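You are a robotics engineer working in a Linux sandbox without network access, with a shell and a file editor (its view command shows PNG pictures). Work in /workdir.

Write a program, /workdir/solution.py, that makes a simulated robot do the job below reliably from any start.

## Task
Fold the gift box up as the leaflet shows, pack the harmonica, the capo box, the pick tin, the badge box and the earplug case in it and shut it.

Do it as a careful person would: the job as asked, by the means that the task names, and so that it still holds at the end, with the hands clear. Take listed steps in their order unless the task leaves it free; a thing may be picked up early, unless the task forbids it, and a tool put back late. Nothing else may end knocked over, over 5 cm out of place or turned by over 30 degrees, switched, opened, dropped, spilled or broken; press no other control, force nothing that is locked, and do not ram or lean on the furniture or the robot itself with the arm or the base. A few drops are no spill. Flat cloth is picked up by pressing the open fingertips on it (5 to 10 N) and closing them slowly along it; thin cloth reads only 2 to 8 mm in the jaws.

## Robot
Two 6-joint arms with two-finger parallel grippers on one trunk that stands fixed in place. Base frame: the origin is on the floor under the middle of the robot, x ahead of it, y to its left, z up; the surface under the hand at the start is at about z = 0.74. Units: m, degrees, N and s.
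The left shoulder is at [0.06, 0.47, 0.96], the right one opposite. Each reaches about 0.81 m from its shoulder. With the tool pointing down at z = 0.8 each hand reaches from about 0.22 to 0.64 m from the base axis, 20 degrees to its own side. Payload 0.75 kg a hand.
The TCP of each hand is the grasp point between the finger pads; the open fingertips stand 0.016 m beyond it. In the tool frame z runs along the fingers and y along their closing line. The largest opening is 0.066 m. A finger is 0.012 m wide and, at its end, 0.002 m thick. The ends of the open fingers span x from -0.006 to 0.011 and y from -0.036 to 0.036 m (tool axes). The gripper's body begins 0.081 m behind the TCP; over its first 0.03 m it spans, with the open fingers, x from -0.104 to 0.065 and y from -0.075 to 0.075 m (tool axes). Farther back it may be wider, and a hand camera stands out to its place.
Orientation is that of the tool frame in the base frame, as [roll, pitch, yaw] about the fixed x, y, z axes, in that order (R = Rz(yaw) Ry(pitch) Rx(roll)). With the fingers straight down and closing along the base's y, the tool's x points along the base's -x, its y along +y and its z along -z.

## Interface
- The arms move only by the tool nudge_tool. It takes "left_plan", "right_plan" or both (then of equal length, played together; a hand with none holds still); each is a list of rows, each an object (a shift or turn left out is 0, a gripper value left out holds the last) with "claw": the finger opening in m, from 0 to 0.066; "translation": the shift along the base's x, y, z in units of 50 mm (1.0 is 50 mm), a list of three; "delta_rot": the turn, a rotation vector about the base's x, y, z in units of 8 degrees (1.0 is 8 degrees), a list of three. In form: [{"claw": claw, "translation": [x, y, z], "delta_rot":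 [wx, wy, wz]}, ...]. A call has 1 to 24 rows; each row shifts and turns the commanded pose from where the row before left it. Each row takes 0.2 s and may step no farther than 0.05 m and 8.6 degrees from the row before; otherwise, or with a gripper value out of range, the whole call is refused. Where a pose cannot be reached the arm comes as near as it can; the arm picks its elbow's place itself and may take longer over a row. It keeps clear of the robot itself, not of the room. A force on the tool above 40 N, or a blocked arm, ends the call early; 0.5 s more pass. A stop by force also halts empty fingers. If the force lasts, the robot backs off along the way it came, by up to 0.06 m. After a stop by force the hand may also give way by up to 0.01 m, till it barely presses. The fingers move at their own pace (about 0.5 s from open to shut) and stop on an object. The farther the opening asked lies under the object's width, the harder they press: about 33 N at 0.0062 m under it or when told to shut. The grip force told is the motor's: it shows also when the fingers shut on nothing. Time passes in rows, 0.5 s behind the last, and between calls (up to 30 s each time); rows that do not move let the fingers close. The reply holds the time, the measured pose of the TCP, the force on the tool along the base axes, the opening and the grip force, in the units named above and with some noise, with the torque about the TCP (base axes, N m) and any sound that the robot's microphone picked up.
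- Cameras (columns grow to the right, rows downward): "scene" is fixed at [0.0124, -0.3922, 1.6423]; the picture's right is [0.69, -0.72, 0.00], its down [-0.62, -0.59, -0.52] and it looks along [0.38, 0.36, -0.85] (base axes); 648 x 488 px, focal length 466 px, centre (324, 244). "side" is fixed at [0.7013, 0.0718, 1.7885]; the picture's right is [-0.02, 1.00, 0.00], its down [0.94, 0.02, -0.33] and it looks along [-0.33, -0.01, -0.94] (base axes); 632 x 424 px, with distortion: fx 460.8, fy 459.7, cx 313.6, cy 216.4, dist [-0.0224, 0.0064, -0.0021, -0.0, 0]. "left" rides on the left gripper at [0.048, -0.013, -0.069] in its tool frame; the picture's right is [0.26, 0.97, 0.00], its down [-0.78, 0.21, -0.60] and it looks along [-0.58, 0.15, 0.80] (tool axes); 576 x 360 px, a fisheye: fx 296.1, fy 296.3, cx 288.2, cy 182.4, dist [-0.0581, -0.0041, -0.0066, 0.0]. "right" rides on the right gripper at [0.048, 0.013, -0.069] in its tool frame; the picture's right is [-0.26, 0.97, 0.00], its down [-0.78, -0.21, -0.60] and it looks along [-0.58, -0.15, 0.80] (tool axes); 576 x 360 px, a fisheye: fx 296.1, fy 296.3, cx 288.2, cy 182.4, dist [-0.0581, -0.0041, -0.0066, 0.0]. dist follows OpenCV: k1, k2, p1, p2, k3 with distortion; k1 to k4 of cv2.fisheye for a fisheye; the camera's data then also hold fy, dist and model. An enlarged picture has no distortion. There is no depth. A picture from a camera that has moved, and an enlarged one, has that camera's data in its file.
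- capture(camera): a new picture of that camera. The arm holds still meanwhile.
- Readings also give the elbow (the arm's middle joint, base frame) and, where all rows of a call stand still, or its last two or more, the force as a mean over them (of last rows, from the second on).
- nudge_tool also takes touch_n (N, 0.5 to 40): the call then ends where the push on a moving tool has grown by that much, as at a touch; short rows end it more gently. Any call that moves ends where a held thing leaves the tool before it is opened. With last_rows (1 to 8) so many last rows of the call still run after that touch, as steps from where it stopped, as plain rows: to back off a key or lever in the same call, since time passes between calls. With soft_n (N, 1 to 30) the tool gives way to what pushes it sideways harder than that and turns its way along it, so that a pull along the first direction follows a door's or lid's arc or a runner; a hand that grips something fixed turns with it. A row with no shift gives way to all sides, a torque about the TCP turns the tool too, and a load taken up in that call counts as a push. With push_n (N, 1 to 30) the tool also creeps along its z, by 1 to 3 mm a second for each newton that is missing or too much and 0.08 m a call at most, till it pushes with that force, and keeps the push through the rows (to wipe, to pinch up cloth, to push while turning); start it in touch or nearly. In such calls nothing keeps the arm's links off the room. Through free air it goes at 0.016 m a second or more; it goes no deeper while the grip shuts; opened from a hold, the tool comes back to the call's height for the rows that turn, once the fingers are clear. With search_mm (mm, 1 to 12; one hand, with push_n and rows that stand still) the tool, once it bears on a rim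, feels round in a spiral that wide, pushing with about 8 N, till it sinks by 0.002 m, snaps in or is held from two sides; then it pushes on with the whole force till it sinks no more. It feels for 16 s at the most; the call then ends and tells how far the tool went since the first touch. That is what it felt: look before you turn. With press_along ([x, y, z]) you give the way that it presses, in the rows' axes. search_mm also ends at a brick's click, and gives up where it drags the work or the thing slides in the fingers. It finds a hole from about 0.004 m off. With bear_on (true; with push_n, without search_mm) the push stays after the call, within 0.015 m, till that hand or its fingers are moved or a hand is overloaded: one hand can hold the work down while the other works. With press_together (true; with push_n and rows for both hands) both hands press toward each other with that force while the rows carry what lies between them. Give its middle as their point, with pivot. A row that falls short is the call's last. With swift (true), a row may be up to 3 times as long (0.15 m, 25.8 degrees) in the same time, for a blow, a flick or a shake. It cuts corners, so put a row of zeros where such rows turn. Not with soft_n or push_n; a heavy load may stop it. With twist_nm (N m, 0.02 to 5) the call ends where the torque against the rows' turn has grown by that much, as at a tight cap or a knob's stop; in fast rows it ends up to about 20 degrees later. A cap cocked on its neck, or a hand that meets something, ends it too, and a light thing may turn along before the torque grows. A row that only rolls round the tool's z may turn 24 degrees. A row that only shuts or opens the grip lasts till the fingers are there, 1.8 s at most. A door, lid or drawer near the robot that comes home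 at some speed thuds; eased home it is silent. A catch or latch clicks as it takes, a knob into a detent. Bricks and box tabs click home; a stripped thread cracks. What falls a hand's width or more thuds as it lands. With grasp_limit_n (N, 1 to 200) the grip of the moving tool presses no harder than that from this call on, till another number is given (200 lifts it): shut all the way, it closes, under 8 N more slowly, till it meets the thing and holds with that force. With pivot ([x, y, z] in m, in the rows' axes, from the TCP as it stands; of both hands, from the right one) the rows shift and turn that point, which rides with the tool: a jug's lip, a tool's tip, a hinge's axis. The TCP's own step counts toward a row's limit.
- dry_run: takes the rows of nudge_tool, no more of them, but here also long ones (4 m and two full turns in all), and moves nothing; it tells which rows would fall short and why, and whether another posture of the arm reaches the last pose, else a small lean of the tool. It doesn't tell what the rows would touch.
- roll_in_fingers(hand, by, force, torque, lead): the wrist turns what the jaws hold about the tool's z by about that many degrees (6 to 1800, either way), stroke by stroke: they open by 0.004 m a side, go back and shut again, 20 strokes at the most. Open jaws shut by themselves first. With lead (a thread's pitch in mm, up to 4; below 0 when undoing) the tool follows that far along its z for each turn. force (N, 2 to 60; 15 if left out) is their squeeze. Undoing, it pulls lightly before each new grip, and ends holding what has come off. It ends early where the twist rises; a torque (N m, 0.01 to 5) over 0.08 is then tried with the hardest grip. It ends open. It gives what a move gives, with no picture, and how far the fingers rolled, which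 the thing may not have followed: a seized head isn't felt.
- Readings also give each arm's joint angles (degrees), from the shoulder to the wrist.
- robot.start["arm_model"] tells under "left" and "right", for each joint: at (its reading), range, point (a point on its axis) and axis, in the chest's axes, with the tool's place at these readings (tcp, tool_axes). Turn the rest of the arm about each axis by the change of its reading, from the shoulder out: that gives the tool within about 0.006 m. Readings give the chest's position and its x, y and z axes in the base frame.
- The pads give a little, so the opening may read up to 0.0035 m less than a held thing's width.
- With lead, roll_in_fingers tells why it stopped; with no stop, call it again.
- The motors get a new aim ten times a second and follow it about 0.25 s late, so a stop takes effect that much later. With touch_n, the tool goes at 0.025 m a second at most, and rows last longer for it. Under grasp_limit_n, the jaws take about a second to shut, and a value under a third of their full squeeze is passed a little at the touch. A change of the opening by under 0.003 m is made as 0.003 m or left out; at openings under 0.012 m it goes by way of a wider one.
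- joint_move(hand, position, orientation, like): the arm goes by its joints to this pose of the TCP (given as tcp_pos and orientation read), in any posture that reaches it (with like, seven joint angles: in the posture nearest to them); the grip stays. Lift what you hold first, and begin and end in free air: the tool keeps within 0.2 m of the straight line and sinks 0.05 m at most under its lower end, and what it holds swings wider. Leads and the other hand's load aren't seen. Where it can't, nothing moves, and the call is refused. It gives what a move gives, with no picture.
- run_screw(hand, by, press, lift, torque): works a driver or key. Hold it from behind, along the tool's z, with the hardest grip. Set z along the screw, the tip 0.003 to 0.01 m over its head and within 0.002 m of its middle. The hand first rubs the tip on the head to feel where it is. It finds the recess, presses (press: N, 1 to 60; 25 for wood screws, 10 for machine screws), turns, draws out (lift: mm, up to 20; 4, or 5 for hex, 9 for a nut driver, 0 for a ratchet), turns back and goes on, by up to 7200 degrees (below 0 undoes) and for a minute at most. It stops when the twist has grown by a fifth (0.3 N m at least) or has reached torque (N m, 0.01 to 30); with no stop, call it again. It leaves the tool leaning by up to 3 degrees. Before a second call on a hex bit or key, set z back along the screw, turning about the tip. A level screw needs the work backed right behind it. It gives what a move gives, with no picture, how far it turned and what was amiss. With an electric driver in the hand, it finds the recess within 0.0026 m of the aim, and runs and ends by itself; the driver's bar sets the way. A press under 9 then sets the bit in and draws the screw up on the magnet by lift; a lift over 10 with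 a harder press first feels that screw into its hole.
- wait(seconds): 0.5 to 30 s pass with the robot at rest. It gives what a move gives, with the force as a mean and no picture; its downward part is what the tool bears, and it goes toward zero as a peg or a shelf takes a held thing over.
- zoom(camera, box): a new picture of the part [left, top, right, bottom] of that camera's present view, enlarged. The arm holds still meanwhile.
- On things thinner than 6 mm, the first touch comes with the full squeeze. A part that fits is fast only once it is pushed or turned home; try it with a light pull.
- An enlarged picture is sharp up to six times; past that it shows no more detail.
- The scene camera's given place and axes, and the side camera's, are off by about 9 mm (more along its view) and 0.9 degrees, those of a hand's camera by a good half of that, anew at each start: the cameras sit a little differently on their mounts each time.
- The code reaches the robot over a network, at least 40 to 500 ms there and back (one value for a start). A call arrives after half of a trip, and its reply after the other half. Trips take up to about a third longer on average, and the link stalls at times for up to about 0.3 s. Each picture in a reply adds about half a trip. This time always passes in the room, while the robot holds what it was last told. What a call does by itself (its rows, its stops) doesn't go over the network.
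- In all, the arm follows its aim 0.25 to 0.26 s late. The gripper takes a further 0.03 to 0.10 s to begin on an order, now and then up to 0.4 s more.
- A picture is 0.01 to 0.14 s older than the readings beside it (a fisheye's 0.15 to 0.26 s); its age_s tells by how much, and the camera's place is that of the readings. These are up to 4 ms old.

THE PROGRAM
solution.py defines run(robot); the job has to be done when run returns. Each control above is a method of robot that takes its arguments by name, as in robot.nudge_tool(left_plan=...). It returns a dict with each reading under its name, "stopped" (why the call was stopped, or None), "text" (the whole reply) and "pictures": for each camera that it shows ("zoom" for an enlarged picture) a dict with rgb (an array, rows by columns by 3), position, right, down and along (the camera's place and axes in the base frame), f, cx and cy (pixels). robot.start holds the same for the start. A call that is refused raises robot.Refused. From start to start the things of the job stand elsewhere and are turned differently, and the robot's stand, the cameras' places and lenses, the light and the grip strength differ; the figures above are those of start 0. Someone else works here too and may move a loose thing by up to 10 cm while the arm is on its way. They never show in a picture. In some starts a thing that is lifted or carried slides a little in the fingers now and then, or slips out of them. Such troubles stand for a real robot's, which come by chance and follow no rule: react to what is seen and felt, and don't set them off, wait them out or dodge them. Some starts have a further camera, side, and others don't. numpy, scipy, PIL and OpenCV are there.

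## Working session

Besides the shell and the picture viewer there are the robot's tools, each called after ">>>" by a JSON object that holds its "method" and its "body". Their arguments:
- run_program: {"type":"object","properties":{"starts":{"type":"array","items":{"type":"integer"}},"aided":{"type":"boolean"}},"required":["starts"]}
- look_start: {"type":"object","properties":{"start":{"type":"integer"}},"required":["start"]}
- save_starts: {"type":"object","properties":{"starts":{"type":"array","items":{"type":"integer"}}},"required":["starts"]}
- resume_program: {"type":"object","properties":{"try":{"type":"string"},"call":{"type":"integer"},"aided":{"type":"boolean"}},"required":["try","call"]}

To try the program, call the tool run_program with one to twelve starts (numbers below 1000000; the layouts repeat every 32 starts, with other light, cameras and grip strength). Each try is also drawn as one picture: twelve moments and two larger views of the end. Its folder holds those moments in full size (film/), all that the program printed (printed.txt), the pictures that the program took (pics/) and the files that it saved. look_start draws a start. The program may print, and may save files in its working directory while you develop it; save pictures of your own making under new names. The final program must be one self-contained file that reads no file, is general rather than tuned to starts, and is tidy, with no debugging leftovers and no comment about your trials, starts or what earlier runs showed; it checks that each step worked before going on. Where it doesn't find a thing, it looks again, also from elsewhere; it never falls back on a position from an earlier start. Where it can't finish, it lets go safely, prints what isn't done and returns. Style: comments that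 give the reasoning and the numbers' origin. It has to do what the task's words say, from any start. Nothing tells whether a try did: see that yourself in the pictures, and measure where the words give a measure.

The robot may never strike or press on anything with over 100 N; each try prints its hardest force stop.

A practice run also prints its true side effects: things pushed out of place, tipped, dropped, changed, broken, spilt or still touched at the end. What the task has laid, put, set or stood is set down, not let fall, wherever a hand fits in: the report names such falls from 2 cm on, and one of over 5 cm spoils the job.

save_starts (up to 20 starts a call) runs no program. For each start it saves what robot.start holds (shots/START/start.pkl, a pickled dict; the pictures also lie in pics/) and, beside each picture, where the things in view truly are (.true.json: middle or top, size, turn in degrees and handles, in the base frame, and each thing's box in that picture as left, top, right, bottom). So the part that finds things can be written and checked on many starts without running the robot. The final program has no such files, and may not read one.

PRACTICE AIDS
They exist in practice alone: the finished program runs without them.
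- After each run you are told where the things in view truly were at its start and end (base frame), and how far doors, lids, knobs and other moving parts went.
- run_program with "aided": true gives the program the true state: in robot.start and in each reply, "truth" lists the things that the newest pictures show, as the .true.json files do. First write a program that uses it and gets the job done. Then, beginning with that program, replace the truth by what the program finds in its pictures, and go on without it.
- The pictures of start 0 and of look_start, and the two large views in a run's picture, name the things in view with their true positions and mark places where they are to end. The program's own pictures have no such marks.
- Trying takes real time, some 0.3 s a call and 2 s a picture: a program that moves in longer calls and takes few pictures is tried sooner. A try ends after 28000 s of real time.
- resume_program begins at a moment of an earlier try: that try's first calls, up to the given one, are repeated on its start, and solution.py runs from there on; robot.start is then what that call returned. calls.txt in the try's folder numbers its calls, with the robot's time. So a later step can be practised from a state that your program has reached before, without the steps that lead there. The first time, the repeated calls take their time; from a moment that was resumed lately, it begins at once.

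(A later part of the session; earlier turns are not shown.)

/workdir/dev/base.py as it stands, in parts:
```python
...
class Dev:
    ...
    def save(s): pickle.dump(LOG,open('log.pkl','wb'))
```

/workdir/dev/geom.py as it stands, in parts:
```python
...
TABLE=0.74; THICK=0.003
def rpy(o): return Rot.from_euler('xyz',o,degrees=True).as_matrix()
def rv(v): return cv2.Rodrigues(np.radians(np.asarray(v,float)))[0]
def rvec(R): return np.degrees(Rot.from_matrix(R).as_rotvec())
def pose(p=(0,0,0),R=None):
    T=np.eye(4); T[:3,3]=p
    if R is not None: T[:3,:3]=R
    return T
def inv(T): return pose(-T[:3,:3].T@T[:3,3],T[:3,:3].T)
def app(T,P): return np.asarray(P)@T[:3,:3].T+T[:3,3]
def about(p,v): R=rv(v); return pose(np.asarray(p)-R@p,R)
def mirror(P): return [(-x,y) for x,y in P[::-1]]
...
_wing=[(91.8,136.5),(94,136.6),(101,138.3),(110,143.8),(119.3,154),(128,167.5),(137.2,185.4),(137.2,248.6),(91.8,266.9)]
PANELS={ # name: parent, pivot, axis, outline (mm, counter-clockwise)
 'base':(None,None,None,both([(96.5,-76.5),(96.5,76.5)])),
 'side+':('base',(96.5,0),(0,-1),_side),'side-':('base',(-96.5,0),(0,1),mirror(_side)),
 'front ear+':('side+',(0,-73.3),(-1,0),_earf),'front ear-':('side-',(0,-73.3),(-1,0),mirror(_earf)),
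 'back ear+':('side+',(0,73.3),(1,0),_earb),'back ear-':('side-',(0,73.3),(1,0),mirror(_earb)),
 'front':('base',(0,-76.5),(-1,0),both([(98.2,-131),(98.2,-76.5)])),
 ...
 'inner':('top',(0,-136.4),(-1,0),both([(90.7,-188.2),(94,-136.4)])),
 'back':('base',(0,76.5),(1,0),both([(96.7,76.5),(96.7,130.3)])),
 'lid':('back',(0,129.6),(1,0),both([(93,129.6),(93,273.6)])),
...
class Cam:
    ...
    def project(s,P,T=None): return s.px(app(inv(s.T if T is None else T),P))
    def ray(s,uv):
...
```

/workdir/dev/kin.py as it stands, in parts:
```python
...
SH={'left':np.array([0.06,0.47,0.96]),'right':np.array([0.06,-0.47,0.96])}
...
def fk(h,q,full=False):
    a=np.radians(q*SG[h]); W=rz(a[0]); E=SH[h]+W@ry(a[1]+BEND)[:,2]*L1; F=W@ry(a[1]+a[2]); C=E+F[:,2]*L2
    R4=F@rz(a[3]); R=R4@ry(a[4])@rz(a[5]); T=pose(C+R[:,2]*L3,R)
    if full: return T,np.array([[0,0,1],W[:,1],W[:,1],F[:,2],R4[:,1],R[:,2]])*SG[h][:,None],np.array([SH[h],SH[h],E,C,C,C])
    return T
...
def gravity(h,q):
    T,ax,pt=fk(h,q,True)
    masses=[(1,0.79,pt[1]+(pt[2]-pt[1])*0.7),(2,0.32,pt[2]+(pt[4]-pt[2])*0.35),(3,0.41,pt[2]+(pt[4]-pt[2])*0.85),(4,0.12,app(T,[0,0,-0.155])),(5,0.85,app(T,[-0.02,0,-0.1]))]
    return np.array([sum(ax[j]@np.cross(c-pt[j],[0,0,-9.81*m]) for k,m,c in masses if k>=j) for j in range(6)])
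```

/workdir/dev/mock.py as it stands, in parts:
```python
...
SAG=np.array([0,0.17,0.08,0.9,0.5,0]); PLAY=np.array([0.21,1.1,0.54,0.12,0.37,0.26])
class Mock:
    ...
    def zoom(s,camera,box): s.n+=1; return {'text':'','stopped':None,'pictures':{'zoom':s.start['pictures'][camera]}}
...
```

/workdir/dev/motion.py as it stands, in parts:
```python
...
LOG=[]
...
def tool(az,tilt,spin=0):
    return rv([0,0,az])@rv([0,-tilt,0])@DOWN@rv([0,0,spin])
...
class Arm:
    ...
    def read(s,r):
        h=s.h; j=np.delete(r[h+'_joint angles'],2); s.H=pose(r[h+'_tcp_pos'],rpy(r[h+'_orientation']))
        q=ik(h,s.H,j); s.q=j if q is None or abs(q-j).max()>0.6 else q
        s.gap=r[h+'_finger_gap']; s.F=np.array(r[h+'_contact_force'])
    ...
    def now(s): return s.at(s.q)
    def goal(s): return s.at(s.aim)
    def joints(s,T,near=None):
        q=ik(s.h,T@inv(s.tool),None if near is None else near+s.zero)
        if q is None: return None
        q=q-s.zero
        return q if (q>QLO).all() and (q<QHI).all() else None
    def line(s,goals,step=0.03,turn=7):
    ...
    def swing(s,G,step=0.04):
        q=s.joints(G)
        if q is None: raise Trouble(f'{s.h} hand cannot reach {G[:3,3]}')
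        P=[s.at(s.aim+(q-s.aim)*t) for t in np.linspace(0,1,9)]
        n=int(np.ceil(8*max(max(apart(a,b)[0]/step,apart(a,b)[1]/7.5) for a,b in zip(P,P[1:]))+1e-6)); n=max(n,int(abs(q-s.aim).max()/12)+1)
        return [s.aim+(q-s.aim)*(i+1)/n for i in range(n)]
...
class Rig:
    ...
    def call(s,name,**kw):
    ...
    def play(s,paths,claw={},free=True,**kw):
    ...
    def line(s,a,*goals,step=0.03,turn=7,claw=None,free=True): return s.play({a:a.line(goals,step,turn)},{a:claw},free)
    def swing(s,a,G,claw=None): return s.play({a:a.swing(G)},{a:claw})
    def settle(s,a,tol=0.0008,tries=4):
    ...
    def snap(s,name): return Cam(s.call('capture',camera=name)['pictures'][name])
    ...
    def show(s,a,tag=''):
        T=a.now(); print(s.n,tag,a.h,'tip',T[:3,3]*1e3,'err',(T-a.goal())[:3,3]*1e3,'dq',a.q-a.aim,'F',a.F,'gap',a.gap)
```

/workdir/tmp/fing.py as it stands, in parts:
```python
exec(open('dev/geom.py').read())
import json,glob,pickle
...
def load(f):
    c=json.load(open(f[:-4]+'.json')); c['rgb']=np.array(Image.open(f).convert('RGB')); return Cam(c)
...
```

View /workdir/tmp/a.png

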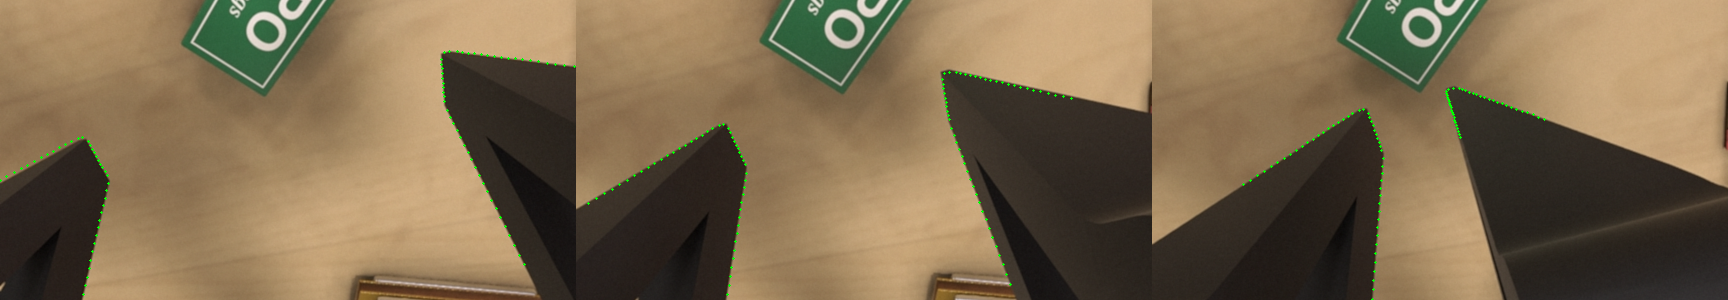

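```bash
cd /workdir; python3 - <<'E'
s=open('dev/geom.py').read()
s=s.replace(""" 'back':('base'""",""" 'tab+':('inner',(0,0),(1,0),_tab),'tab-':('inner',(0,0),(1,0),mirror(_tab)),
 'back':('base'""").replace("PANELS={","_tab=[(37.6,-191.3),(68.6,-191.3),(71.3,-188.2),(35,-188.2)]\nPANELS={")
open('dev/geom.py','w').write(s)
E
cat > dev/vision.py <<'E'
def _prism(outline):
    V=np.array(outline)/1e3; D=np.roll(V,-1,0)-V; L=np.linalg.norm(D,axis=1); N=np.c_[D[:,1],-D[:,0],0*L]/L[:,None]
    planes=np.r_[np.c_[N,(N[:,:2]*V).sum(1)],[[0,0,1,THICK],[0,0,-1,0]]]
    S=[np.r_[v+d*t/l,0,n] for v,d,l,n in zip(V,D,L,N) if l>0.006 for t in np.linspace(0.002,l-0.002,max(2,int(l/0.004)))]
    return planes,np.array(S)
PRISMS={n:_prism(p[3]) for n,p in PANELS.items()}
NAMES=list(PANELS)
class Box:
    def __init__(s,T,ang=None): s.T=T; s.ang=dict.fromkeys(PANELS,0.0); s.ang.update(ang or {})
    def but(s,ang): return Box(s.T,{**s.ang,**ang})
    def frames(s):
        F={'base':s.T}
        for n,(parent,p,a,_) in PANELS.items():
            if parent: F[n]=F[parent]@about([p[0]/1e3,p[1]/1e3,THICK/2],np.r_[a,0]*s.ang[n]) if s.ang[n] else F[parent]
        return F
    def at(s,x,y,z=0,panel='base'): return app(s.T if panel=='base' else s.frames()[panel],np.array([x,y,z])/1e3)
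    def hits(s,o,D):
        out=[]
        for n,F in s.frames().items():
            P=PRISMS[n][0]; N=P[:,:3]@F[:3,:3].T; room=P[:,3]-N@(o-F[:3,3]); k=D@N.T; k[abs(k)<1e-9]=1e-9; t=room/k
            a=np.where(k<0,t,0).max(1); b=np.where(k>0,t,9).min(1); out.append(np.where(a<b,a,np.inf))
        return np.array(out)
    def outline(s,cam,T):
        """points of the silhouette: panel index, place in the flat blank, pixel, outward normal in the picture"""
        K=[];P=[];W=[];A=[];O=[]
        for i,(n,F) in enumerate(s.frames().items()):
            S=PRISMS[n][1]; c=app(inv(F),T[:3,3]); rim=((c-S[:,:3])*S[:,3:]).sum(1)>0
            for z,face in ((THICK,c[2]>THICK),(0,c[2]<0)):
                E=S[rim!=face]; p=E[:,:3]+[0,0,z]; K+=[i]*len(p); P.append(p); W.append(app(F,p))
                A.append(np.cross([0,0,1],E[:,3:])@F[:3,:3].T); O.append((E[:,3:]+[0,0,1 if z else -1])@F[:3,:3].T)
        K=np.array(K); P,W,A,O=map(np.concatenate,(P,W,A,O))
        u=cam.project(W,T); t=cam.project(W+A*1e-4,T)-u; n=np.c_[t[:,1],-t[:,0]]; n/=np.linalg.norm(n,axis=1,keepdims=True)+1e-12
        n*=np.sign(((cam.project(W+O*1e-4,T)-u)*n).sum(1))[:,None]
        h,w=cam.rgb.shape[:2]; ok=(u>3).all(1)&(u<[w-4,h-4]).all(1)&((W-T[:3,3])@T[:3,2]>0.02)
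        K,P,u,n=K[ok],P[ok],u[ok],n[ok]; ok=np.ones(len(K),bool)
        for d in (1,5): ok&=np.isinf(s.hits(T[:3,3],cam.ray(u+n*d)@T[:3,:3].T)).all(0)
        return K[ok],P[ok],u[ok],n[ok]
    def place(s,K,P):
        F=np.array(list(s.frames().values()))[K]; return np.einsum('nij,nj->ni',F[:,:3,:3],P)+F[:,:3,3]
def layers(cam):
    if not hasattr(cam,'lay'):
        im=cv2.GaussianBlur(cam.rgb.astype('f'),(0,0),0.8); R,G,B=im.transpose(2,0,1)
        red=(G<0.55*R)&(B<0.65*R)&(R>35); light=(G>0.64*R)&(G>0.45*np.percentile(G,90))
        cam.lay=np.dstack([G,red,light,R]).astype('f')
    return cam.lay
def profiles(cam,u,n,reach):
    s=np.arange(-reach,reach+0.1,0.5); S=(u[:,None]+s[None,:,None]*n[:,None]).astype('f')
    return s,cv2.remap(layers(cam),S[...,0],S[...,1],cv2.INTER_LINEAR)
def peak(score,s):
    k=np.clip(score.argmax(1),1,score.shape[1]-2); i=np.arange(len(k)); a,b,c=score[i,k-1],score[i,k],score[i,k+1]
    return s[k]+np.clip(0.25*(a-c)/np.minimum(a-2*b+c,-1e-6),-.25,.25),(b>=a)&(b>=c)&(b>4)
def card_edges(cam,u,n,reach):
    s,p=profiles(cam,u,n,reach+5); g,red,light=p[...,0],p[...,1],p[...,2]
    off,ok=peak((g[:,11:-9]-g[:,9:-11])*(np.maximum(red[:,:-20],red[:,4:-16])>0.5)*(light[:,16:-4]>0.5),s[10:-10])
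    return u+off[:,None]*n,ok
def camera_from_blank(cam,box,T0,reaches=(45,30,16,8,4,3)):
    T=T0; hub=app(T0,[0,0,0.1])
    def moved(x): return pose(x[:3])@about(hub,x[3:])@T0
    x=np.zeros(6)
    for reach in reaches:
        K,P,u,n=box.outline(cam,T)
        if len(K)<30: return None
        m,ok=card_edges(cam,u,n,reach)
        if ok.sum()<30: return None
        W=box.place(K,P)[ok]; m,n=m[ok],n[ok]
        r=least_squares(lambda x:np.r_[((cam.project(W,moved(x))-m)*n).sum(1)/max(reach/6,0.5),x[:3]/0.03,x[3:]/7],x,loss='cauchy',x_scale=[1e-3]*3+[.3]*3,xtol=1e-4)
        x=r.x; T=moved(x)
    e=abs(r.fun[:-6])*0.5
    return T,hub,np.linalg.inv(r.jac.T@r.jac),(e<0.7).sum(),(e<0.7).mean()
def finger_outline(gap):
    P=[];D=[];C=[]
    for s in (1,-1):
        def pt(xs,outer,d): return np.array([5+0.18*d if xs>0 else -5-0.376*d,s*(gap*500-0.2+(1.95+0.47*d if outer else 0.106*d)),-d])/1e3
        for a,b,k in ((pt(1,1,1),pt(1,1,25),16),(pt(1,0,0)-[.001,0,0],pt(-1,0,0)+[.001,0,0],12),(pt(-1,0,1),pt(-1,0,30),16)):
            P+=list(np.linspace(a,b,k)); D+=[(b-a)*0.01]*k; C+=[[0,s*(gap/2+0.003),-0.012]]*k
    return np.array(P),np.array(D),np.array(C)
def camera_from_fingers(cams,gap,M0):
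    P,D,C=finger_outline(gap); x=np.zeros(6)
    def moved(x): return pose(x[:3])@about(M0[:3,3],x[3:])@M0
    cam=cams[0]; best=Cam.__new__(Cam); best.__dict__.update({k:v for k,v in cam.__dict__.items() if k!='lay'})
    best.rgb=np.mean([c.rgb for c in cams],0)
    for reach in (35,25,15,8,4,3):
        M=moved(x); u=cam.project(P,M); t=cam.project(P+D,M)-u; n=np.c_[t[:,1],-t[:,0]]; n/=np.linalg.norm(n,axis=1,keepdims=True)
        n*=np.sign(((u-cam.project(C,M))*n).sum(1))[:,None]
        s,p=profiles(best,u,n,reach+1); g=p[...,3]; off,ok=peak(g[:,2:]-g[:,:-2],s[1:-1]); m=u+off[:,None]*n
        r=least_squares(lambda x:np.r_[((cam.project(P,moved(x))-m)*n).sum(1)[ok]/max(reach/6,0.5),x[:3]/0.01,x[3:]/(0.5 if reach<10 else 0.05)],x,loss='cauchy',x_scale=[1e-3]*3+[.3]*3); x=r.x
    return moved(x),x,(abs(r.fun[:-6])<1.5).sum()/len(P)
def calibrate(shots,box,arms):
    """shots: (arm, q, camera in the blank's frame, hub, covariance)"""
    def unpack(x):
        B=pose([x[0]/1e3,x[1]/1e3,x[2]/1e3])@about(box.T[:3,3],[0,0,x[3]])@box.T
        return B,{a:(np.r_[x[4+11*i:9+11*i],0],pose(x[9+11*i:12+11*i]/1e3)@a.given@pose(R=rv(x[12+11*i:15+11*i]))) for i,a in enumerate(arms)}
    W=[np.linalg.cholesky(np.linalg.inv(c+np.diag([0.0005]*3+[0.12]*3)**2)).T for *_,c in shots]
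    def errs(x):
        B,m=unpack(x); out=[]
        for a,q,C,hub,_ in shots:
            E=box.T@inv(B)@fk(a.h,q+m[a][0])@m[a][1]@inv(C); out.append(np.r_[app(E,hub)-hub,rvec(E[:3,:3])])
        return np.array(out)
    sd=np.r_[15,15,1,2,np.tile([3]*5+[12]*3+[3]*3,len(arms))]
    r=least_squares(lambda x:np.r_[np.ravel([w@e for w,e in zip(W,errs(x))])/2,x/sd/2],np.zeros(len(sd)),loss='soft_l1')
    return *unpack(r.x),errs(r.x),r.x
E
cat > dev/calib.py <<'E'
SGN={'left':1,'right':-1}
def park(a): return pose([0.27,0.40*SGN[a.h],0.98],tool(-18*SGN[a.h],0))
def azim(a,p): return np.degrees(np.arctan2(p[1]-SH[a.h][1],p[0]-SH[a.h][0]))
def box_from_truth(g):
    t=g.truth['gift box']; return Box(pose([*t['centre'][:2],TABLE],rv([0,0,t['yaw']])))
def calibration(g,box):
    shots=[]; pics={a:[] for a in g.arm.values()}
    g.play({a:a.swing(park(a)) for a in pics},{a:0.066 for a in pics})
    for a in pics:
        s=SGN[a.h]; mid=box.at(0,65)
        for dx,dy,z,lean,side,spin in ((-0.03,0.22,0.93,0,0,0),(-0.05,0.10,0.86,10,0,-70),(0.03,0.12,0.82,15,0,80),(-0.02,0.10,0.82,15,25,20),(-0.08,0.04,0.82,15,-25,-20),(-0.12,0.16,0.80,-8,0,10),(0.0,0.08,0.86,25,0,-120)):
            p=np.r_[mid[:2]+[dx,dy*s],z]; az=azim(a,p)
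            for more in range(0,40,5):
                T=pose(p,rv([0,0,az])@rv([side*s,0,0])@tool(0,lean+more,spin*s))
                if a.joints(T) is not None: break
            g.swing(a,T); g.call('wait',seconds=0.5); cam=g.snap(a.h); pics[a].append(cam)
            a.given=inv(a.H)@cam.T
            f=camera_from_blank(cam,box,cam.T)
            if f: print(a.h,more,f[3],round(f[4],2),np.sqrt(np.diag(f[2])[:3])*1e3,(f[0]-cam.T)[:3,3]*1e3)
            if f and f[3]>50 and f[4]>0.8: shots.append((a,a.q,f[0],f[1],f[2]))
        g.swing(a,park(a))
    B,m,e,x=calibrate(shots,box,list(pics)); print(x[:4],x[4:15],x[15:]); print((e*([1e3]*3+[1]*3)).std(0))
    box.T=B
    for a in pics:
        M,x,good=camera_from_fingers(pics[a],a.gap,pose([-0.004,0,-TIP])@a.given); print('fingers',x*([1e3]*3+[1]*3),good)
        a.zero=m[a][0]; a.mount=M; a.tool=m[a][1]@inv(M); print(a.tool[:3,3]*1e3,rvec(a.tool[:3,:3]))
    print('box',B[:3,3]*1e3,rvec(B[:3,:3]))
def checkpoint(g,name,**more):
    pickle.dump(dict(n=g.n,arms={h:a.__dict__ for h,a in g.arm.items()},truth=g.truth,**more),open(f'{name}.pkl','wb')); print('checkpoint',name,g.n)
def restore(robot,path):
    d=pickle.load(open(path,'rb')); g=Rig(robot); g.n=d['n']; g.truth=d['truth']
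    for h,a in g.arm.items(): a.__dict__.update(d['arms'][h])
    return g,d
def angles(g): return {n[9:]:t['now'] for n,t in g.truth.items() if 'now' in t and t['n']==g.n}
E
cat > dev/e4.py <<'E'
def run(robot):
    g=Rig(robot); L,R=g.L,g.R
    try:
        box=box_from_truth(g); calibration(g,box)
        g.call('wait',seconds=0.5); checkpoint(g,'cal',T=box.T)
        for a,p in ((L,box.at(0,150,3)),(R,box.at(0,-30,3))):
            Rr=tool(azim(a,p),10)
            g.swing(a,pose(p+[0,0,0.05],Rr),claw=0); g.line(a,pose(p+[0,0,0.008],Rr)); g.show(a)
            for z in (4,2,0,-2,-4,-6,-9,-6,-3,0,3):
                g.line(a,pose(p+[0,0,z/1e3],Rr),free=False); g.show(a,z)
            g.line(a,pose(p+[0,0,0.05],Rr)); g.swing(a,park(a))
    finally: pickle.dump(LOG,open('log.pkl','wb'))
E
cat > mk.sh <<'E'
#!/bin/bash
cd /workdir; cat dev/geom.py dev/kin.py dev/motion.py dev/vision.py dev/calib.py "$@" > solution.py
E
chmod +x mk.sh; ./mk.sh dev/e4.py; python3 - <<'E'
exec(open('solution.py').read())
for n in range(0,32,3):
  st=pickle.load(open(f'shots/{n}/start.pkl','rb'))
  for h in ('left','right'):
    cam=Cam(st['pictures'][h]); H=pose(st[h+'_tcp_pos'],rpy(st[h+'_orientation']))
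    M,x,good=camera_from_fingers([cam],0.066,pose([-0.004,0,-TIP])@inv(H)@cam.T); print(n,h,x*([1e3]*3+[1]*3),round(good,2),end='   ')
  print()
E
```

```text
0 left [-0.04  0.89 -1.53 -0.33  0.61 -0.51] 1.0   0 right [-1.17 -1.23  7.06 -0.3   0.64 -0.01] 1.0   
3 left [-2.65  1.75  3.07 -0.87  0.76  0.24] 1.0   3 right [ 2.29 -0.08 -5.92  0.14  0.13  0.92] 1.0   
6 left [-4.44  5.19  1.68 -0.23  0.64  0.03] 0.97   6 right [-1.18 -2.65  7.23  0.82  0.91  0.08] 1.0   
9 left [  6.47  -7.24 -12.4   -0.15   0.23   0.1 ] 0.98   9 right [ 1.12  0.34 -4.05 -0.01  0.11  0.03] 1.0   
12 left [-0.95 -3.94 -6.93 -0.42  0.46 -0.13] 0.91   12 right [-0.25  1.56 -0.22  0.21  0.66  0.14] 1.0   
15 left [ 4.51 -2.16 -8.2  -0.58  0.45 -0.04] 1.0   15 right [ 2.14  1.91 -3.45 -0.23  0.35  0.21] 1.0   
18 left [-2.4  -5.26 -1.11  0.02  0.77 -0.29] 1.0   18 right [-0.24  7.73  1.94 -0.92  0.21  0.49] 1.0   
21 left [ 4.72  0.86 -8.35 -0.33  0.19 -0.46] 1.0   21 right [10.52 -2.34 -4.54  0.28  0.4   0.16] 1.0   
24 left [  8.4   -0.86 -10.68  -0.11   0.38  -0.46] 0.98   24 right [-0.51 -1.75 -1.73 -0.29  0.29 -0.15] 1.0   
27 left [-2.27 -0.58  1.02 -0.56  0.8  -0.07] 0.98   27 right [-2.26 -2.29 -4.38  0.15  0.52 -0.26] 1.0   
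30 left [-2.83 -3.32 -1.9  -0.6   0.64 -0.49] 1.0   30 right [-4.34 -4.02  3.91  0.41  0.16 -0.09] 1.0   
```

>>> {"method": "run_program", "body": {"starts": [23], "aided": true}}

```text
start 23: the program ran to its end; ended at 103 s after 76 calls; force stops 0; side effects: none; picture: runs/008_start23/film.png
truly, at the start (base frame, m): gift box middle [0.388, -0.06, 0.741], turned -4.0 degrees; harmonica middle [0.428, -0.369, 0.75], turned -20.0 degrees; gift box inside top [0.388, -0.059, 0.743], turned -4.0 degrees; capo box middle [0.598, -0.346, 0.75], turned 98.0 degrees; pick tin middle [0.325, -0.477, 0.749], turned 149.0 degrees; badge box middle [0.291, 0.298, 0.749], turned 172.0 degrees; earplug case middle [0.473, 0.441, 0.75], turned -24.0 degrees; gift box inner wall middle [0.375, -0.222, 0.741], turned to -0.0 degrees (shut 90.0, open 0.0); gift box wall top middle [0.378, -0.193, 0.741], turned to -0.0 degrees (shut 90.0, open 0.0); gift box front wall middle [0.38, -0.163, 0.741], turned to -0.0 degrees (shut 90.0, open 0.0); gift box right front ear middle [0.503, -0.172, 0.741], turned to -0.0 degrees (shut 90.0, open 0.0); gift box left front ear middle [0.257, -0.153, 0.741], turned to -0.0 degrees (shut 90.0, open 0.0); gift box left back ear middle [0.273, 0.051, 0.741], turned to 0.0 degrees (shut 90.0, open 0.0); gift box left lid wing middle [0.291, 0.152, 0.741], turned to 0.0 degrees (shut 90.0, open 0.0); gift box left side middle [0.265, -0.051, 0.741], turned to 0.0 degrees (shut 90.0, open 0.0); gift box back wall middle [0.395, 0.043, 0.741], turned to -0.0 degrees (shut 90.0, open 0.0)
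truly, at the end (base frame, m): gift box middle [0.391, -0.06, 0.742], turned -4.0 degrees; harmonica middle [0.428, -0.369, 0.75], turned -20.0 degrees; gift box inside top [0.391, -0.058, 0.743], turned -4.0 degrees; capo box middle [0.598, -0.346, 0.75], turned 98.0 degrees; pick tin middle [0.325, -0.477, 0.749], turned 149.0 degrees; badge box middle [0.291, 0.298, 0.749], turned 172.0 degrees; earplug case middle [0.473, 0.441, 0.75], turned -24.0 degrees; gift box inner wall middle [0.379, -0.222, 0.742], turned to -0.0 degrees (shut 90.0, open 0.0); gift box lid flap middle [0.412, 0.234, 0.741], turned to 0.0 degrees (shut 90.0, open 0.0); gift box wall top middle [0.381, -0.193, 0.742], turned to -0.0 degrees (shut 90.0, open 0.0); gift box left front ear middle [0.26, -0.153, 0.742], turned to 0.0 degrees (shut 90.0, open 0.0); gift box left lid wing middle [0.294, 0.152, 0.742], turned to 0.1 degrees (shut 90.0, open 0.0); gift box front wall middle [0.383, -0.163, 0.742], turned to 0.0 degrees (shut 90.0, open 0.0); gift box lid middle [0.406, 0.141, 0.741], turned to 0.0 degrees (shut 90.0, open 0.0); gift box right front ear middle [0.506, -0.171, 0.742], turned to 0.0 degrees (shut 90.0, open 0.0); gift box left side middle [0.268, -0.051, 0.742], turned to 0.0 degrees (shut 90.0, open 0.0)
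truly, parts that move: gift box inner wall turns from 90 (shut) to 0 (open) degrees: -0 at the start, -0 to -0 on the way, -0 at the end; gift box wall top turns from 90 (shut) to 0 (open) degrees: -0 at the start, -0 to -0 on the way, -0 at the end; gift box front wall turns from 90 (shut) to 0 (open) degrees: -0 at the start, -0 to -0 on the way, 0 at the end; gift box right front ear turns from 90 (shut) to 0 (open) degrees: -0 at the start, -0 to -0 on the way, 0 at the end; gift box left front ear turns from 90 (shut) to 0 (open) degrees: -0 at the start, -0 to -0 on the way, 0 at the end; gift box left back ear turns from 90 (shut) to 0 (open) degrees: 0 at the start, 0 to 0 on the way, 0 at the end; gift box left lid wing turns from 90 (shut) to 0 (open) degrees: 0 at the start, 0 to 0.1 on the way, 0.1 at the end; gift box left side turns from 90 (shut) to 0 (open) degrees: 0 at the start, 0 to 0 on the way, 0 at the end
9  5.3 11. ] gap 0.0
53 -4 left tip [399.66  84.96 743.29] err [-1.29 -1.21  5.01] dq [ 0.35 -0.49 -0.25 -0.54  0.95  0.34] F [-7.   6.5 13.3] gap 0.0
54 -6 left tip [399.78  84.74 743.29] err [-1.17 -1.43  7.01] dq [ 0.36 -0.75 -0.19 -0.54  1.06  0.35] F [-11.5  10.1  15.9] gap 0.0
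55 -9 left tip [400.55  84.08 743.29] err [-0.4  -2.09 10.01] dq [ 0.34 -1.11 -0.13 -0.54  1.06  0.34] F [-11.4  11.3  18.6] gap 0.0
56 -6 left tip [400.77  83.66 743.39] err [-0.19 -2.51  7.11] dq [ 0.36 -0.74 -0.18 -0.55  0.64  0.36] F [ 8.1 -9.6 -0.8] gap 0.0
57 -3 left tip [400.79  83.74 743.49] err [-0.16 -2.43  4.21] dq [ 0.35 -0.44 -0.07 -0.55  0.13  0.36] F [ 13.4 -15.8  -3.3] gap 0.0
58 0 left tip [400.06  85.47 743.49] err [-0.89 -0.7   1.21] dq [ 0.28 -0.25  0.24 -0.54 -0.18  0.28] F [ 13.7 -15.8  -6.8] gap 0.0
59 3 left tip [398.46  87.41 743.49] err [-2.49  1.24 -1.79] dq [ 0.31  0.03  0.32 -0.69  0.06  0.42] F [ 4.9 -6.1 -8.6] gap 0.0
63  right tip [385.72 -90.67 750.92] err [-1.76  2.66  0.63] dq [ 0.26  0.07 -0.29  0.33  0.26 -0.38] F [3.3 3.2 6. ] gap 0.0
64 4 right tip [385.43 -90.92 746.31] err [-2.05  2.41  0.03] dq [ 0.27  0.08 -0.17  0.32  0.12 -0.19] F [2.  1.6 5.9] gap 0.0
65 2 right tip [385.49 -91.26 744.8 ] err [-1.99  2.06  0.52] dq [ 0.23 -0.06  0.    0.36 -0.02 -0.28] F [2.9 3.8 4.2] gap 0.0
66 0 right tip [385.08 -91.49 744.  ] err [-2.4   1.84  1.72] dq [ 0.25 -0.23  0.03  0.36  0.22 -0.26] F [-0.2  1.1  7.7] gap 0.0
67 -2 right tip [385.38 -91.25 743.9 ] err [-2.1   2.07  3.62] dq [ 0.24 -0.46  0.04  0.37  0.35 -0.28] F [-0.6 -1.3 12.8] gap 0.0
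68 -4 right tip [385.38 -91.15 743.9 ] err [-2.1   2.17  5.62] dq [ 0.25 -0.7   0.02  0.36  0.6  -0.27] F [-3.3 -2.5 15.1] gap 0.0
69 -6 right tip [386.08 -90.69 743.79] err [-1.4   2.64  7.51] dq [ 0.22 -0.91  0.01  0.38  0.62 -0.32] F [-4.2 -4.5 14.5] gap 0.0
70 -9 right tip [386.39 -89.95 743.89] err [-1.09  3.38 10.6 ] dq [ 0.25 -1.24 -0.07  0.34  0.93 -0.16] F [-13.  -14.1  20.8] gap 0.0
71 -6 right tip [386.89 -89.52 744.08] err [-0.58  3.81  7.8 ] dq [ 0.24 -0.83 -0.18  0.34  0.54 -0.17] F [ 1.3  0.5 -1.1] gap 0.0
72 -3 right tip [386.83 -89.72 744.3 ] err [-0.65  3.6   5.02] dq [ 0.28 -0.51 -0.14  0.17  0.17 -0.01] F [ 2.2  1.6 -3.8] gap 0.0
73 0 right tip [386.23 -90.77 744.31] err [-1.25  2.55  2.03] dq [ 0.25 -0.13 -0.24  0.19  0.29 -0.13] F [ 5.6  5.4 -6.7] gap 0.0
74 3 right tip [385.42 -91.54 744.12] err [-2.06  1.79 -1.16] dq [ 0.26  0.2  -0.14  0.19  0.06 -0.1 ] F [11.5 11.7 -8.3] gap 0.0
```

```bash
cd /workdir; head -c 2600 $(ls -d runs/* | tail -1)/printed.txt
```

```text
left 0 279 0.99 [0.31 0.19 0.22] [ 3.83  1.92 -7.88]
left 0 183 0.99 [0.32 0.29 0.25] [ 2.22  2.94 -7.7 ]
left 0 213 0.96 [0.29 0.21 0.13] [ 3.76 -5.6  -6.62]
left 0 217 0.96 [0.31 0.12 0.13] [ 8.72 -0.86 -4.86]
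left 0 219 0.96 [0.1  0.12 0.2 ] [ 3.04 -3.69 -8.64]
left 0 162 0.98 [0.08 0.1  0.14] [ 3.52 -0.63 -9.21]
left 0 193 0.98 [0.41 0.15 0.11] [ 0.02  0.56 -8.94]
right 0 182 1.0 [0.53 0.46 0.38] [-4.47  0.2   9.54]
right 0 186 0.99 [0.34 0.3  0.25] [-6.33  7.01  7.7 ]
right 0 185 0.98 [0.28 0.29 0.14] [-0.6  -1.86 10.82]
right 0 165 0.99 [0.52 0.83 0.54] [-7.96  1.15  7.98]
right 0 181 0.98 [0.24 0.29 0.19] [-6.52 -4.73  5.76]
right 0 150 0.98 [0.11 0.16 0.24] [-1.91 -0.57 11.01]
right 0 164 1.0 [0.52 0.34 0.11] [-6.78  8.41  8.52]
[ 1.72 -3.41 -0.72 -0.29] [-0.02  0.39 -0.78  0.53  0.08 -2.92  3.59  9.61  0.    0.05 -0.72] [  0.69   0.57  -0.46  -3.42   0.31   5.41   4.54 -11.03  -1.32  -0.46   1.27]
[0.26 0.48 0.27 0.1  0.09 0.07]
fingers [-2.9   3.41  9.26  0.21  0.37 -0.42] 1.0
[ 3.38  0.09 16.03] [ 0.17 -0.47 -0.18]
fingers [  5.38   3.43 -10.87   0.04  -0.88   0.17] 1.0
[ 3.51  0.28 15.43] [-0.08 -0.5   1.12]
box [389.72 -63.41 739.28] [ 0.    0.   -4.29]
checkpoint cal 46
48  left tip [398.84  84.43 752.44] err [-2.11 -1.74  2.16] dq [ 0.46 -0.16 -0.22 -0.52  0.6   0.32] F [ 4.1 -4.7  5.6] gap 0.0
49 4 left tip [398.65  84.55 746.31] err [-2.3  -1.62  0.02] dq [ 0.47  0.06 -0.15 -0.54  0.31  0.36] F [ 2.  -3.2  5.7] gap 0.0
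50 2 left tip [398.72  85.59 743.69] err [-2.23 -0.58 -0.59] dq [ 0.39  0.12 -0.16 -0.55  0.45  0.38] F [ 0.2 -0.3  5.2] gap 0.0
51 0 left tip [398.94  85.47 743.39] err [-2.01 -0.7   1.11] dq [ 0.38 -0.1  -0.11 -0.55  0.52  0.37] F [-2.5  3.2  9.6] gap 0.0
52 -2 left tip [399.04  85.47 743.29] err [-1.91 -0.7   3.01] dq [ 0.37 -0.32 -0.12 -0.55  0.76  0.36] F [-5.9  5.3 11. ] gap 0.0
53 -4 left tip [399.66  84.96 743.29] err [-1.29 -1.21  5.01] dq [ 0.35 -0.49 -0.25 -0.54  0.95  0.34] F [-7.   6.5 13.3] gap 0.0
54 -6 left tip [399.78  84.74 743.29] err [-1.17 -1.43  7.01] dq [ 0.36 -0.75 -0.19 -0.54  1.06  0.35] F [-11.5  10.1  15.9] gap 0.0
55 -9 left tip [400.55  84.08 743.29] err [-0.4  -2.09 10.01] dq [ 0.34 -1.11 -0.13 -0.54  1.06  0.34] F [-11.4  11.3  18.6] gap 0.0
56 -6 left tip [400.77  83.66 743.39] err [-0.19 -2.51  7.11] dq [ 0.36 -0.74 -0.18 -0.55  0.64  0.36] F [ 8.1 -9.6 -0.8] gap 0.0
57 -3 left tip [400.79  83.74 743.49] err [-0.16 -2.43  4.21] dq [ 0.35 -0.44 -0.07 -0.55  0.13  0.36] F [ 13.4 -15.8  -3.3] gap 0.0
58 0 left tip [400.06  85.47 743.49] err [-0.89 -0.7   1.21] dq [ 0.28 -0.25  0.24 -0.54 -0.1
```

```bash
cd /workdir; cat > tmp/top.py <<'E'
exec(open('dev/geom.py').read())
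import pickle,sys
from PIL import Image
def top(n,c,z,s=0.3):
    cam=Cam(pickle.load(open(f'shots/{n}/start.pkl','rb'))['pictures'][c])
    X,Y=np.meshgrid(np.arange(950,50,-1/s),np.arange(700,-700,-1/s),indexing='ij')
    u=cam.project(np.stack([X/1e3,Y/1e3,0*X+z],-1)).astype('f'); o=cv2.remap(cam.rgb,u[...,0],u[...,1],cv2.INTER_LINEAR)
    for x in range(100,950,100):
        r=int((950-x)*s); o[r,::4]=(0,255,255); cv2.putText(o,str(x),(0,r),0,0.3,(0,255,255))
    o[::4,int(700*s)]=(0,255,255); cv2.putText(o,f'{n} {c} {z}',(250,12),0,0.4,(0,0,255)); return o
A=[top(n,'side',.74) for n in (0,3,4,9,11,17,20,23,29)]+[top(0,'side',.833),top(0,'scene',.833),top(27,'side',.833)]
Image.fromarray(np.vstack([np.hstack(A[i:i+4]) for i in range(0,12,4)])).save('tmp/a.png')
E
python3 tmp/top.py
```

```text
(no output)
```

View /workdir/tmp/a.png

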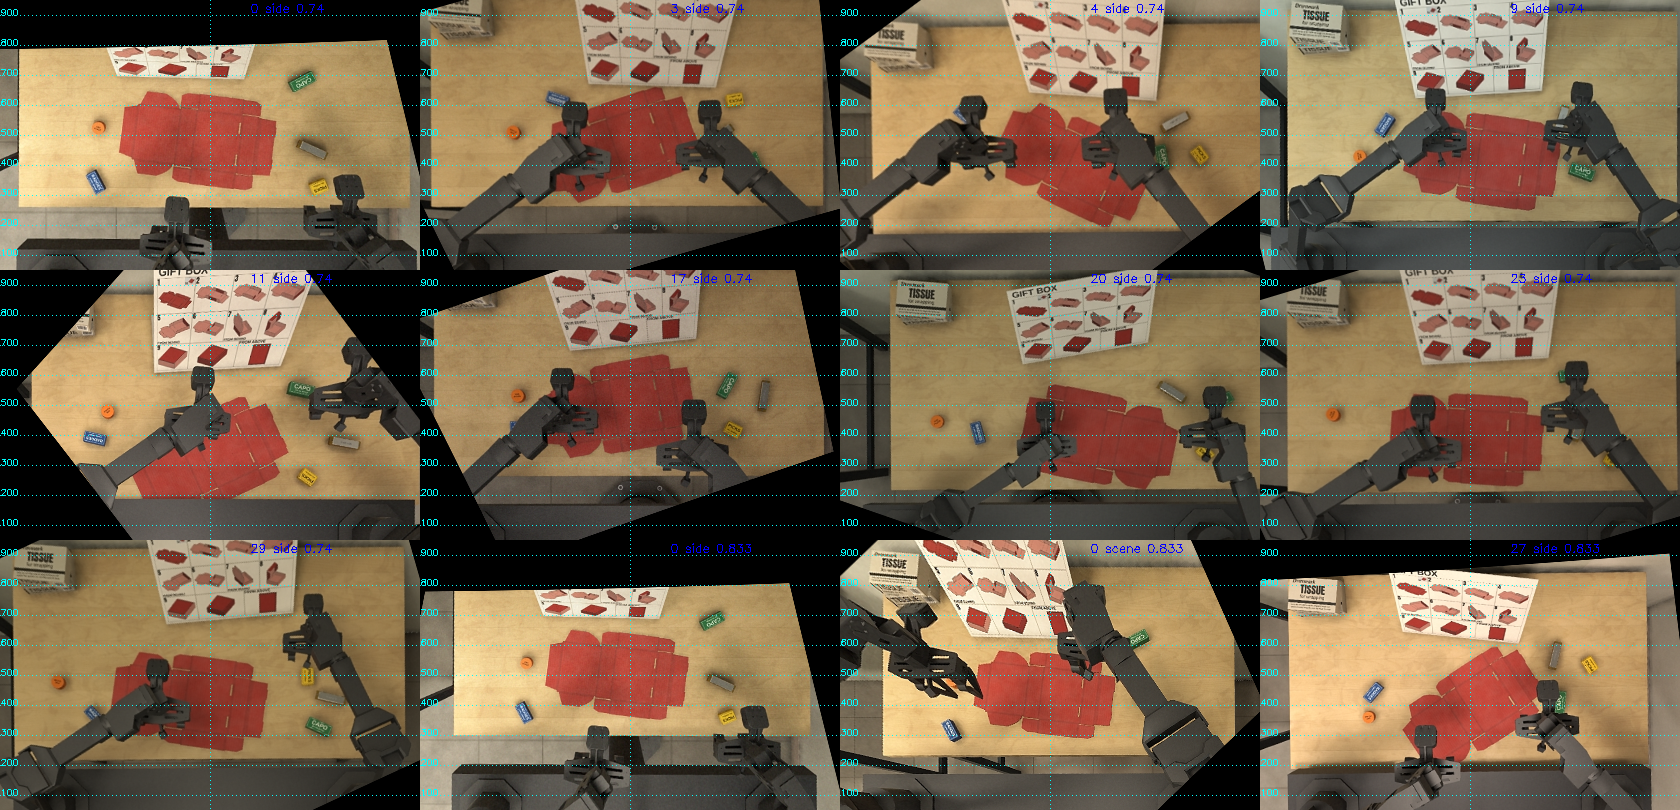

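```bash
cd /workdir; cat >> dev/calib.py <<'E'
def peek(g,p,size=0.3,name='scene'):
    cam=Cam(g.robot.start['pictures'][name]) if not hasattr(g,'cams') else g.cams[name]
    u=cam.project(p); r=max(size/2/np.linalg.norm(p-cam.T[:3,3])*cam.f[0],40); h,w=cam.rgb.shape[:2]
    u=np.clip(u,[r,r*.7],[w-r,h-r*.7]); return g.zoom(name,[u[0]-r,u[1]-r*.7,u[0]+r,u[1]+r*.7])
def axes(z,y):
    z=np.array(z,float); z/=np.linalg.norm(z); y=np.array(y,float); y-=z*(y@z); y/=np.linalg.norm(y); return np.array([np.cross(y,z),y,z]).T
def put(p,R,at=(0,0,0)): return pose(np.asarray(p)-R@np.array(at),R)
def rep(g,a,tag):
    b=g.truth['gift box']; T=a.now()
    print(g.n,tag,'err',(T-a.goal())[:3,3]*1e3,'F',a.F,b['centre'],b['yaw'],{k:v for k,v in angles(g).items() if abs(v)>0.5})
E
python3 - <<'E'
s=open('/workdir/dev/calib.py').read()
s=s.replace("g.truth=d['truth']\n","g.truth=d['truth']\n    g.cams={c:Cam(p) for c,p in pickle.load(open('/workdir/shots/%d/start.pkl'%(int(path.split('start')[1].split('/')[0])),'rb'))['pictures'].items()}\n")
open('/workdir/dev/calib.py','w').write(s)
E
cat > dev/e5.py <<'E'
def run(robot):
    g,d=restore(robot,'/workdir/runs/008_start23/cal.pkl'); L,R=g.L,g.R; box=Box(d['T']); B=box.T[:3,:3]
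    try:
        p=box.at(50,60,3); Rl=B@tool(-90,35,90)
        g.swing(L,pose(p+[0,0,0.05],Rl),claw=0); g.line(L,pose(p+[0,0,0.008],Rl)); g.line(L,pose(p+[0,0,-0.012],Rl),step=0.005,free=False); rep(g,L,'hold')
        Rr=B@axes([-0.17,0.1,-1],[-1,0,0]); at=(0,-0.033,0)
        def W(r,a): return put(box.at(96.5+r*np.cos(np.radians(a)),-45,1.5+r*np.sin(np.radians(a))),Rr,at)
        g.swing(R,put(box.at(158,-45,60),Rr,at)); g.line(R,put(box.at(156,-45,8),Rr,at)); g.settle(R); rep(g,R,'above')
        g.line(R,put(box.at(156,-45,-2),Rr,at),step=0.004,free=False); rep(g,R,'table')
        g.line(R,put(box.at(146,-45,-1),Rr,at),step=0.003,free=False); rep(g,R,'edge'); g.snap('right'); peek(g,box.at(100,0,30),name='side')
        for a in (3,6,10,15,20,30):
            g.line(R,W(50,a),step=0.003,free=False); rep(g,R,a)
            if a in (10,30): g.snap('right'); g.snap('left')
        peek(g,box.at(100,0,30),name='side')
        checkpoint(g,'c',T=box.T)
    finally: pickle.dump(LOG,open('log.pkl','wb'))
E
./mk.sh dev/e5.py; python3 dev/mock.py 23 | cut -c1-100 | tail -5
```

```text
Traceback (most recent call last):
  File "/workdir/dev/mock.py", line 32, in <module>
    m=Mock(int(sys.argv[1])); run=runpy.run_path('/workdir/solution.py')['run']; os.chdir('/workdir/tmp'); run(m); print('calls',m.n,'time',m.t)
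                                                                                                           ~~~^^^
  File "/workdir/solution.py", line 345, in run
    g.swing(L,pose(p+[0,0,0.05],Rl),claw=0); g.line(L,pose(p+[0,0,0.008],Rl)); g.line(L,pose(p+[0,0,-0.012],Rl),step=0.005,free=False); rep(g,L,'hold')
    ~~~~~~~^^^^^^^^^^^^^^^^^^^^^^^^^^^^^^^^
  File "/workdir/solution.py", line 180, in swing
    def swing(s,a,G,claw=None): return s.play({a:a.swing(G)},{a:claw})
                                       ~~~~~~^^^^^^^^^^^^^^^^^^^^^^^^^
  File "/workdir/solution.py", line 174, in play
    r=s.call('nudge_tool',**{a.h+'_plan':p[i:i+24] for a,p in plans.items()},**kw)
  File "/workdir/solution.py", line 149, in call
    r=getattr(s.robot,name)(**kw); s.n+=1; s.note(r)
  File "/workdir/dev/mock.py", line 25, in nudge_tool
    assert qc is not None
           ^^^^^^^^^^^^^^
AssertionError
```

>>> {"method": "resume_program", "body": {"try": "008_start23", "call": 46, "aided": true}}

```text
start 23: the program crashed; ended at 75 s after 2 calls; force stops 0; side effects: none; picture: runs/009_start23/film.png
truly, at the start (base frame, m): gift box middle [0.388, -0.06, 0.741], turned -4.0 degrees; harmonica middle [0.428, -0.369, 0.75], turned -20.0 degrees; gift box inside top [0.388, -0.059, 0.743], turned -4.0 degrees; capo box middle [0.598, -0.346, 0.75], turned 98.0 degrees; pick tin middle [0.325, -0.477, 0.749], turned 149.0 degrees; badge box middle [0.291, 0.298, 0.749], turned 172.0 degrees; earplug case middle [0.473, 0.441, 0.75], turned -24.0 degrees; gift box inner wall middle [0.375, -0.222, 0.741], turned to -0.0 degrees (shut 90.0, open 0.0); gift box wall top middle [0.378, -0.193, 0.741], turned to -0.0 degrees (shut 90.0, open 0.0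); gift box front wall middle [0.38, -0.163, 0.741], turned to -0.0 degrees (shut 90.0, open 0.0); gift box right front ear middle [0.503, -0.172, 0.741], turned to -0.0 degrees (shut 90.0, open 0.0); gift box left front ear middle [0.257, -0.153, 0.741], turned to -0.0 degrees (shut 90.0, open 0.0); gift box left back ear middle [0.273, 0.051, 0.741], turned to 0.0 degrees (shut 90.0, open 0.0); gift box left lid wing middle [0.291, 0.152, 0.741], turned to 0.0 degrees (shut 90.0, open 0.0); gift box left side middle [0.265, -0.051, 0.741], turned to 0.0 degrees (shut 90.0, open 0.0); gift box back wall middle [0.395, 0.043, 0.741], turned to -0.0 degrees (shut 90.0, open 0.0)
truly, at the end (base frame, m): gift box middle [0.388, -0.06, 0.741], turned -4.0 degrees; harmonica middle [0.428, -0.369, 0.75], turned -20.0 degrees; gift box inside top [0.388, -0.059, 0.743], turned -4.0 degrees; capo box middle [0.598, -0.346, 0.75], turned 98.0 degrees; pick tin middle [0.325, -0.477, 0.749], turned 149.0 degrees; badge box middle [0.291, 0.298, 0.749], turned 172.0 degrees; earplug case middle [0.473, 0.441, 0.75], turned -24.0 degrees; gift box back wall middle [0.395, 0.043, 0.741], turned to -0.0 degrees (shut 90.0, open 0.0); gift box right back ear middle [0.518, 0.033, 0.741], turned to 0.0 degrees (shut 90.0, open 0.0); gift box right side middle [0.51, -0.069, 0.741], turned to 0.0 degrees (shut 90.0, open 0.0); gift box lid middle [0.403, 0.14, 0.741], turned to 0.0 degrees (shut 90.0, open 0.0); gift box right lid wing middle [0.515, 0.135, 0.741], turned to 0.0 degrees (shut 90.0, open 0.0); gift box left back ear middle [0.273, 0.051, 0.741], turned to 0.0 degrees (shut 90.0, open 0.0); gift box front wall middle [0.38, -0.163, 0.741], turned to -0.0 degrees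 (shut 90.0, open 0.0); gift box left side middle [0.265, -0.051, 0.741], turned to 0.0 degrees (shut 90.0, open 0.0); gift box right front ear middle [0.503, -0.172, 0.741], turned to -0.0 degrees (shut 90.0, open 0.0)
truly, parts that move: gift box inner wall turns from 90 (shut) to 0 (open) degrees: -0 at the start, -0 to -0 on the way, -0 at the end; gift box wall top turns from 90 (shut) to 0 (open) degrees: -0 at the start, -0 to -0 on the way, -0 at the end; gift box front wall turns from 90 (shut) to 0 (open) degrees: -0 at the start, -0 to -0 on the way, -0 at the end; gift box right front ear turns from 90 (shut) to 0 (open) degrees: -0 at the start, -0 to -0 on the way, -0 at the end; gift box left front ear turns from 90 (shut) to 0 (open) degrees: -0 at the start, -0 to -0 on the way, -0 at the end; gift box left back ear turns from 90 (shut) to 0 (open) degrees: 0 at the start, 0 to 0 on the way, 0 at the end; gift box left lid wing turns from 90 (shut) to 0 (open) degrees: 0 at the start, 0 to 0 on the way, 0 at the end; gift box left side turns from 90 (shut) to 0 (open) degrees: 0 at the start, 0 to 0 on the way, 0 at the end
Traceback (most recent call last):
  File "solution.py", line 345, in run
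    g.swing(L,pose(p+[0,0,0.05],Rl),claw=0); g.line(L,pose(p+[0,0,0.008],Rl)); g.line(L,pose(p+[0,0,-0.012],Rl),step=0.005,free=False); rep(g,L,'hold')
                                             ~~~~~~^^^^^^^^^^^^^^^^^^^^^^^^^^
  File "solution.py", line 179, in line
    def line(s,a,*goals,step=0.03,turn=7,claw=None,free=True): return s.play({a:a.line(goals,step,turn)},{a:claw},free)
                                                                                ~~~~~~^^^^^^^^^^^^^^^^^
  File "solution.py", line 123, in line
    if q is None: raise Trouble(f'{s.h} hand cannot reach {G[:3,3]}')
                  ^^^^^^^^^^^^^^^^^^^^^^^^^^^^^^^^^^^^^^^^^^^^^^^^^^^
<run_path>.Trouble: left hand cannot reach [ 0.44 -0.01  0.75]
```

```bash
cd /workdir; python3 - <<'E'
s=open('dev/calib.py').read()
s=s.replace("    for h,a in g.arm.items(): a.__dict__.update(d['arms'][h])\n","""    for h,a in g.arm.items():
        a.__dict__.update(d['arms'][h])
        if hasattr(robot,'cmd'): robot.cmd[h]=a.cmd; robot.q[h]=a.q; robot.s[h]=a.q-SAG*gravity(h,a.q)
""")
open('dev/calib.py','w').write(s)
E
sed -i 's/Rl=B@tool(-90,35,90)/Rl=tool(-65,38,0)/; s/axes(\[-0.17,0.1,-1\]/axes([-0.12,0.35,-1]/' dev/e5.py; ./mk.sh dev/e5.py; python3 dev/mock.py 23 | cut -c1-100 | tail -3
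```

```text
64 30 err [ 0.31  0.61 -0.97] F [0 0 0] [0.388, -0.06, 0.741] -4.0 {}
checkpoint c 67
calls 21 time 17.6
```

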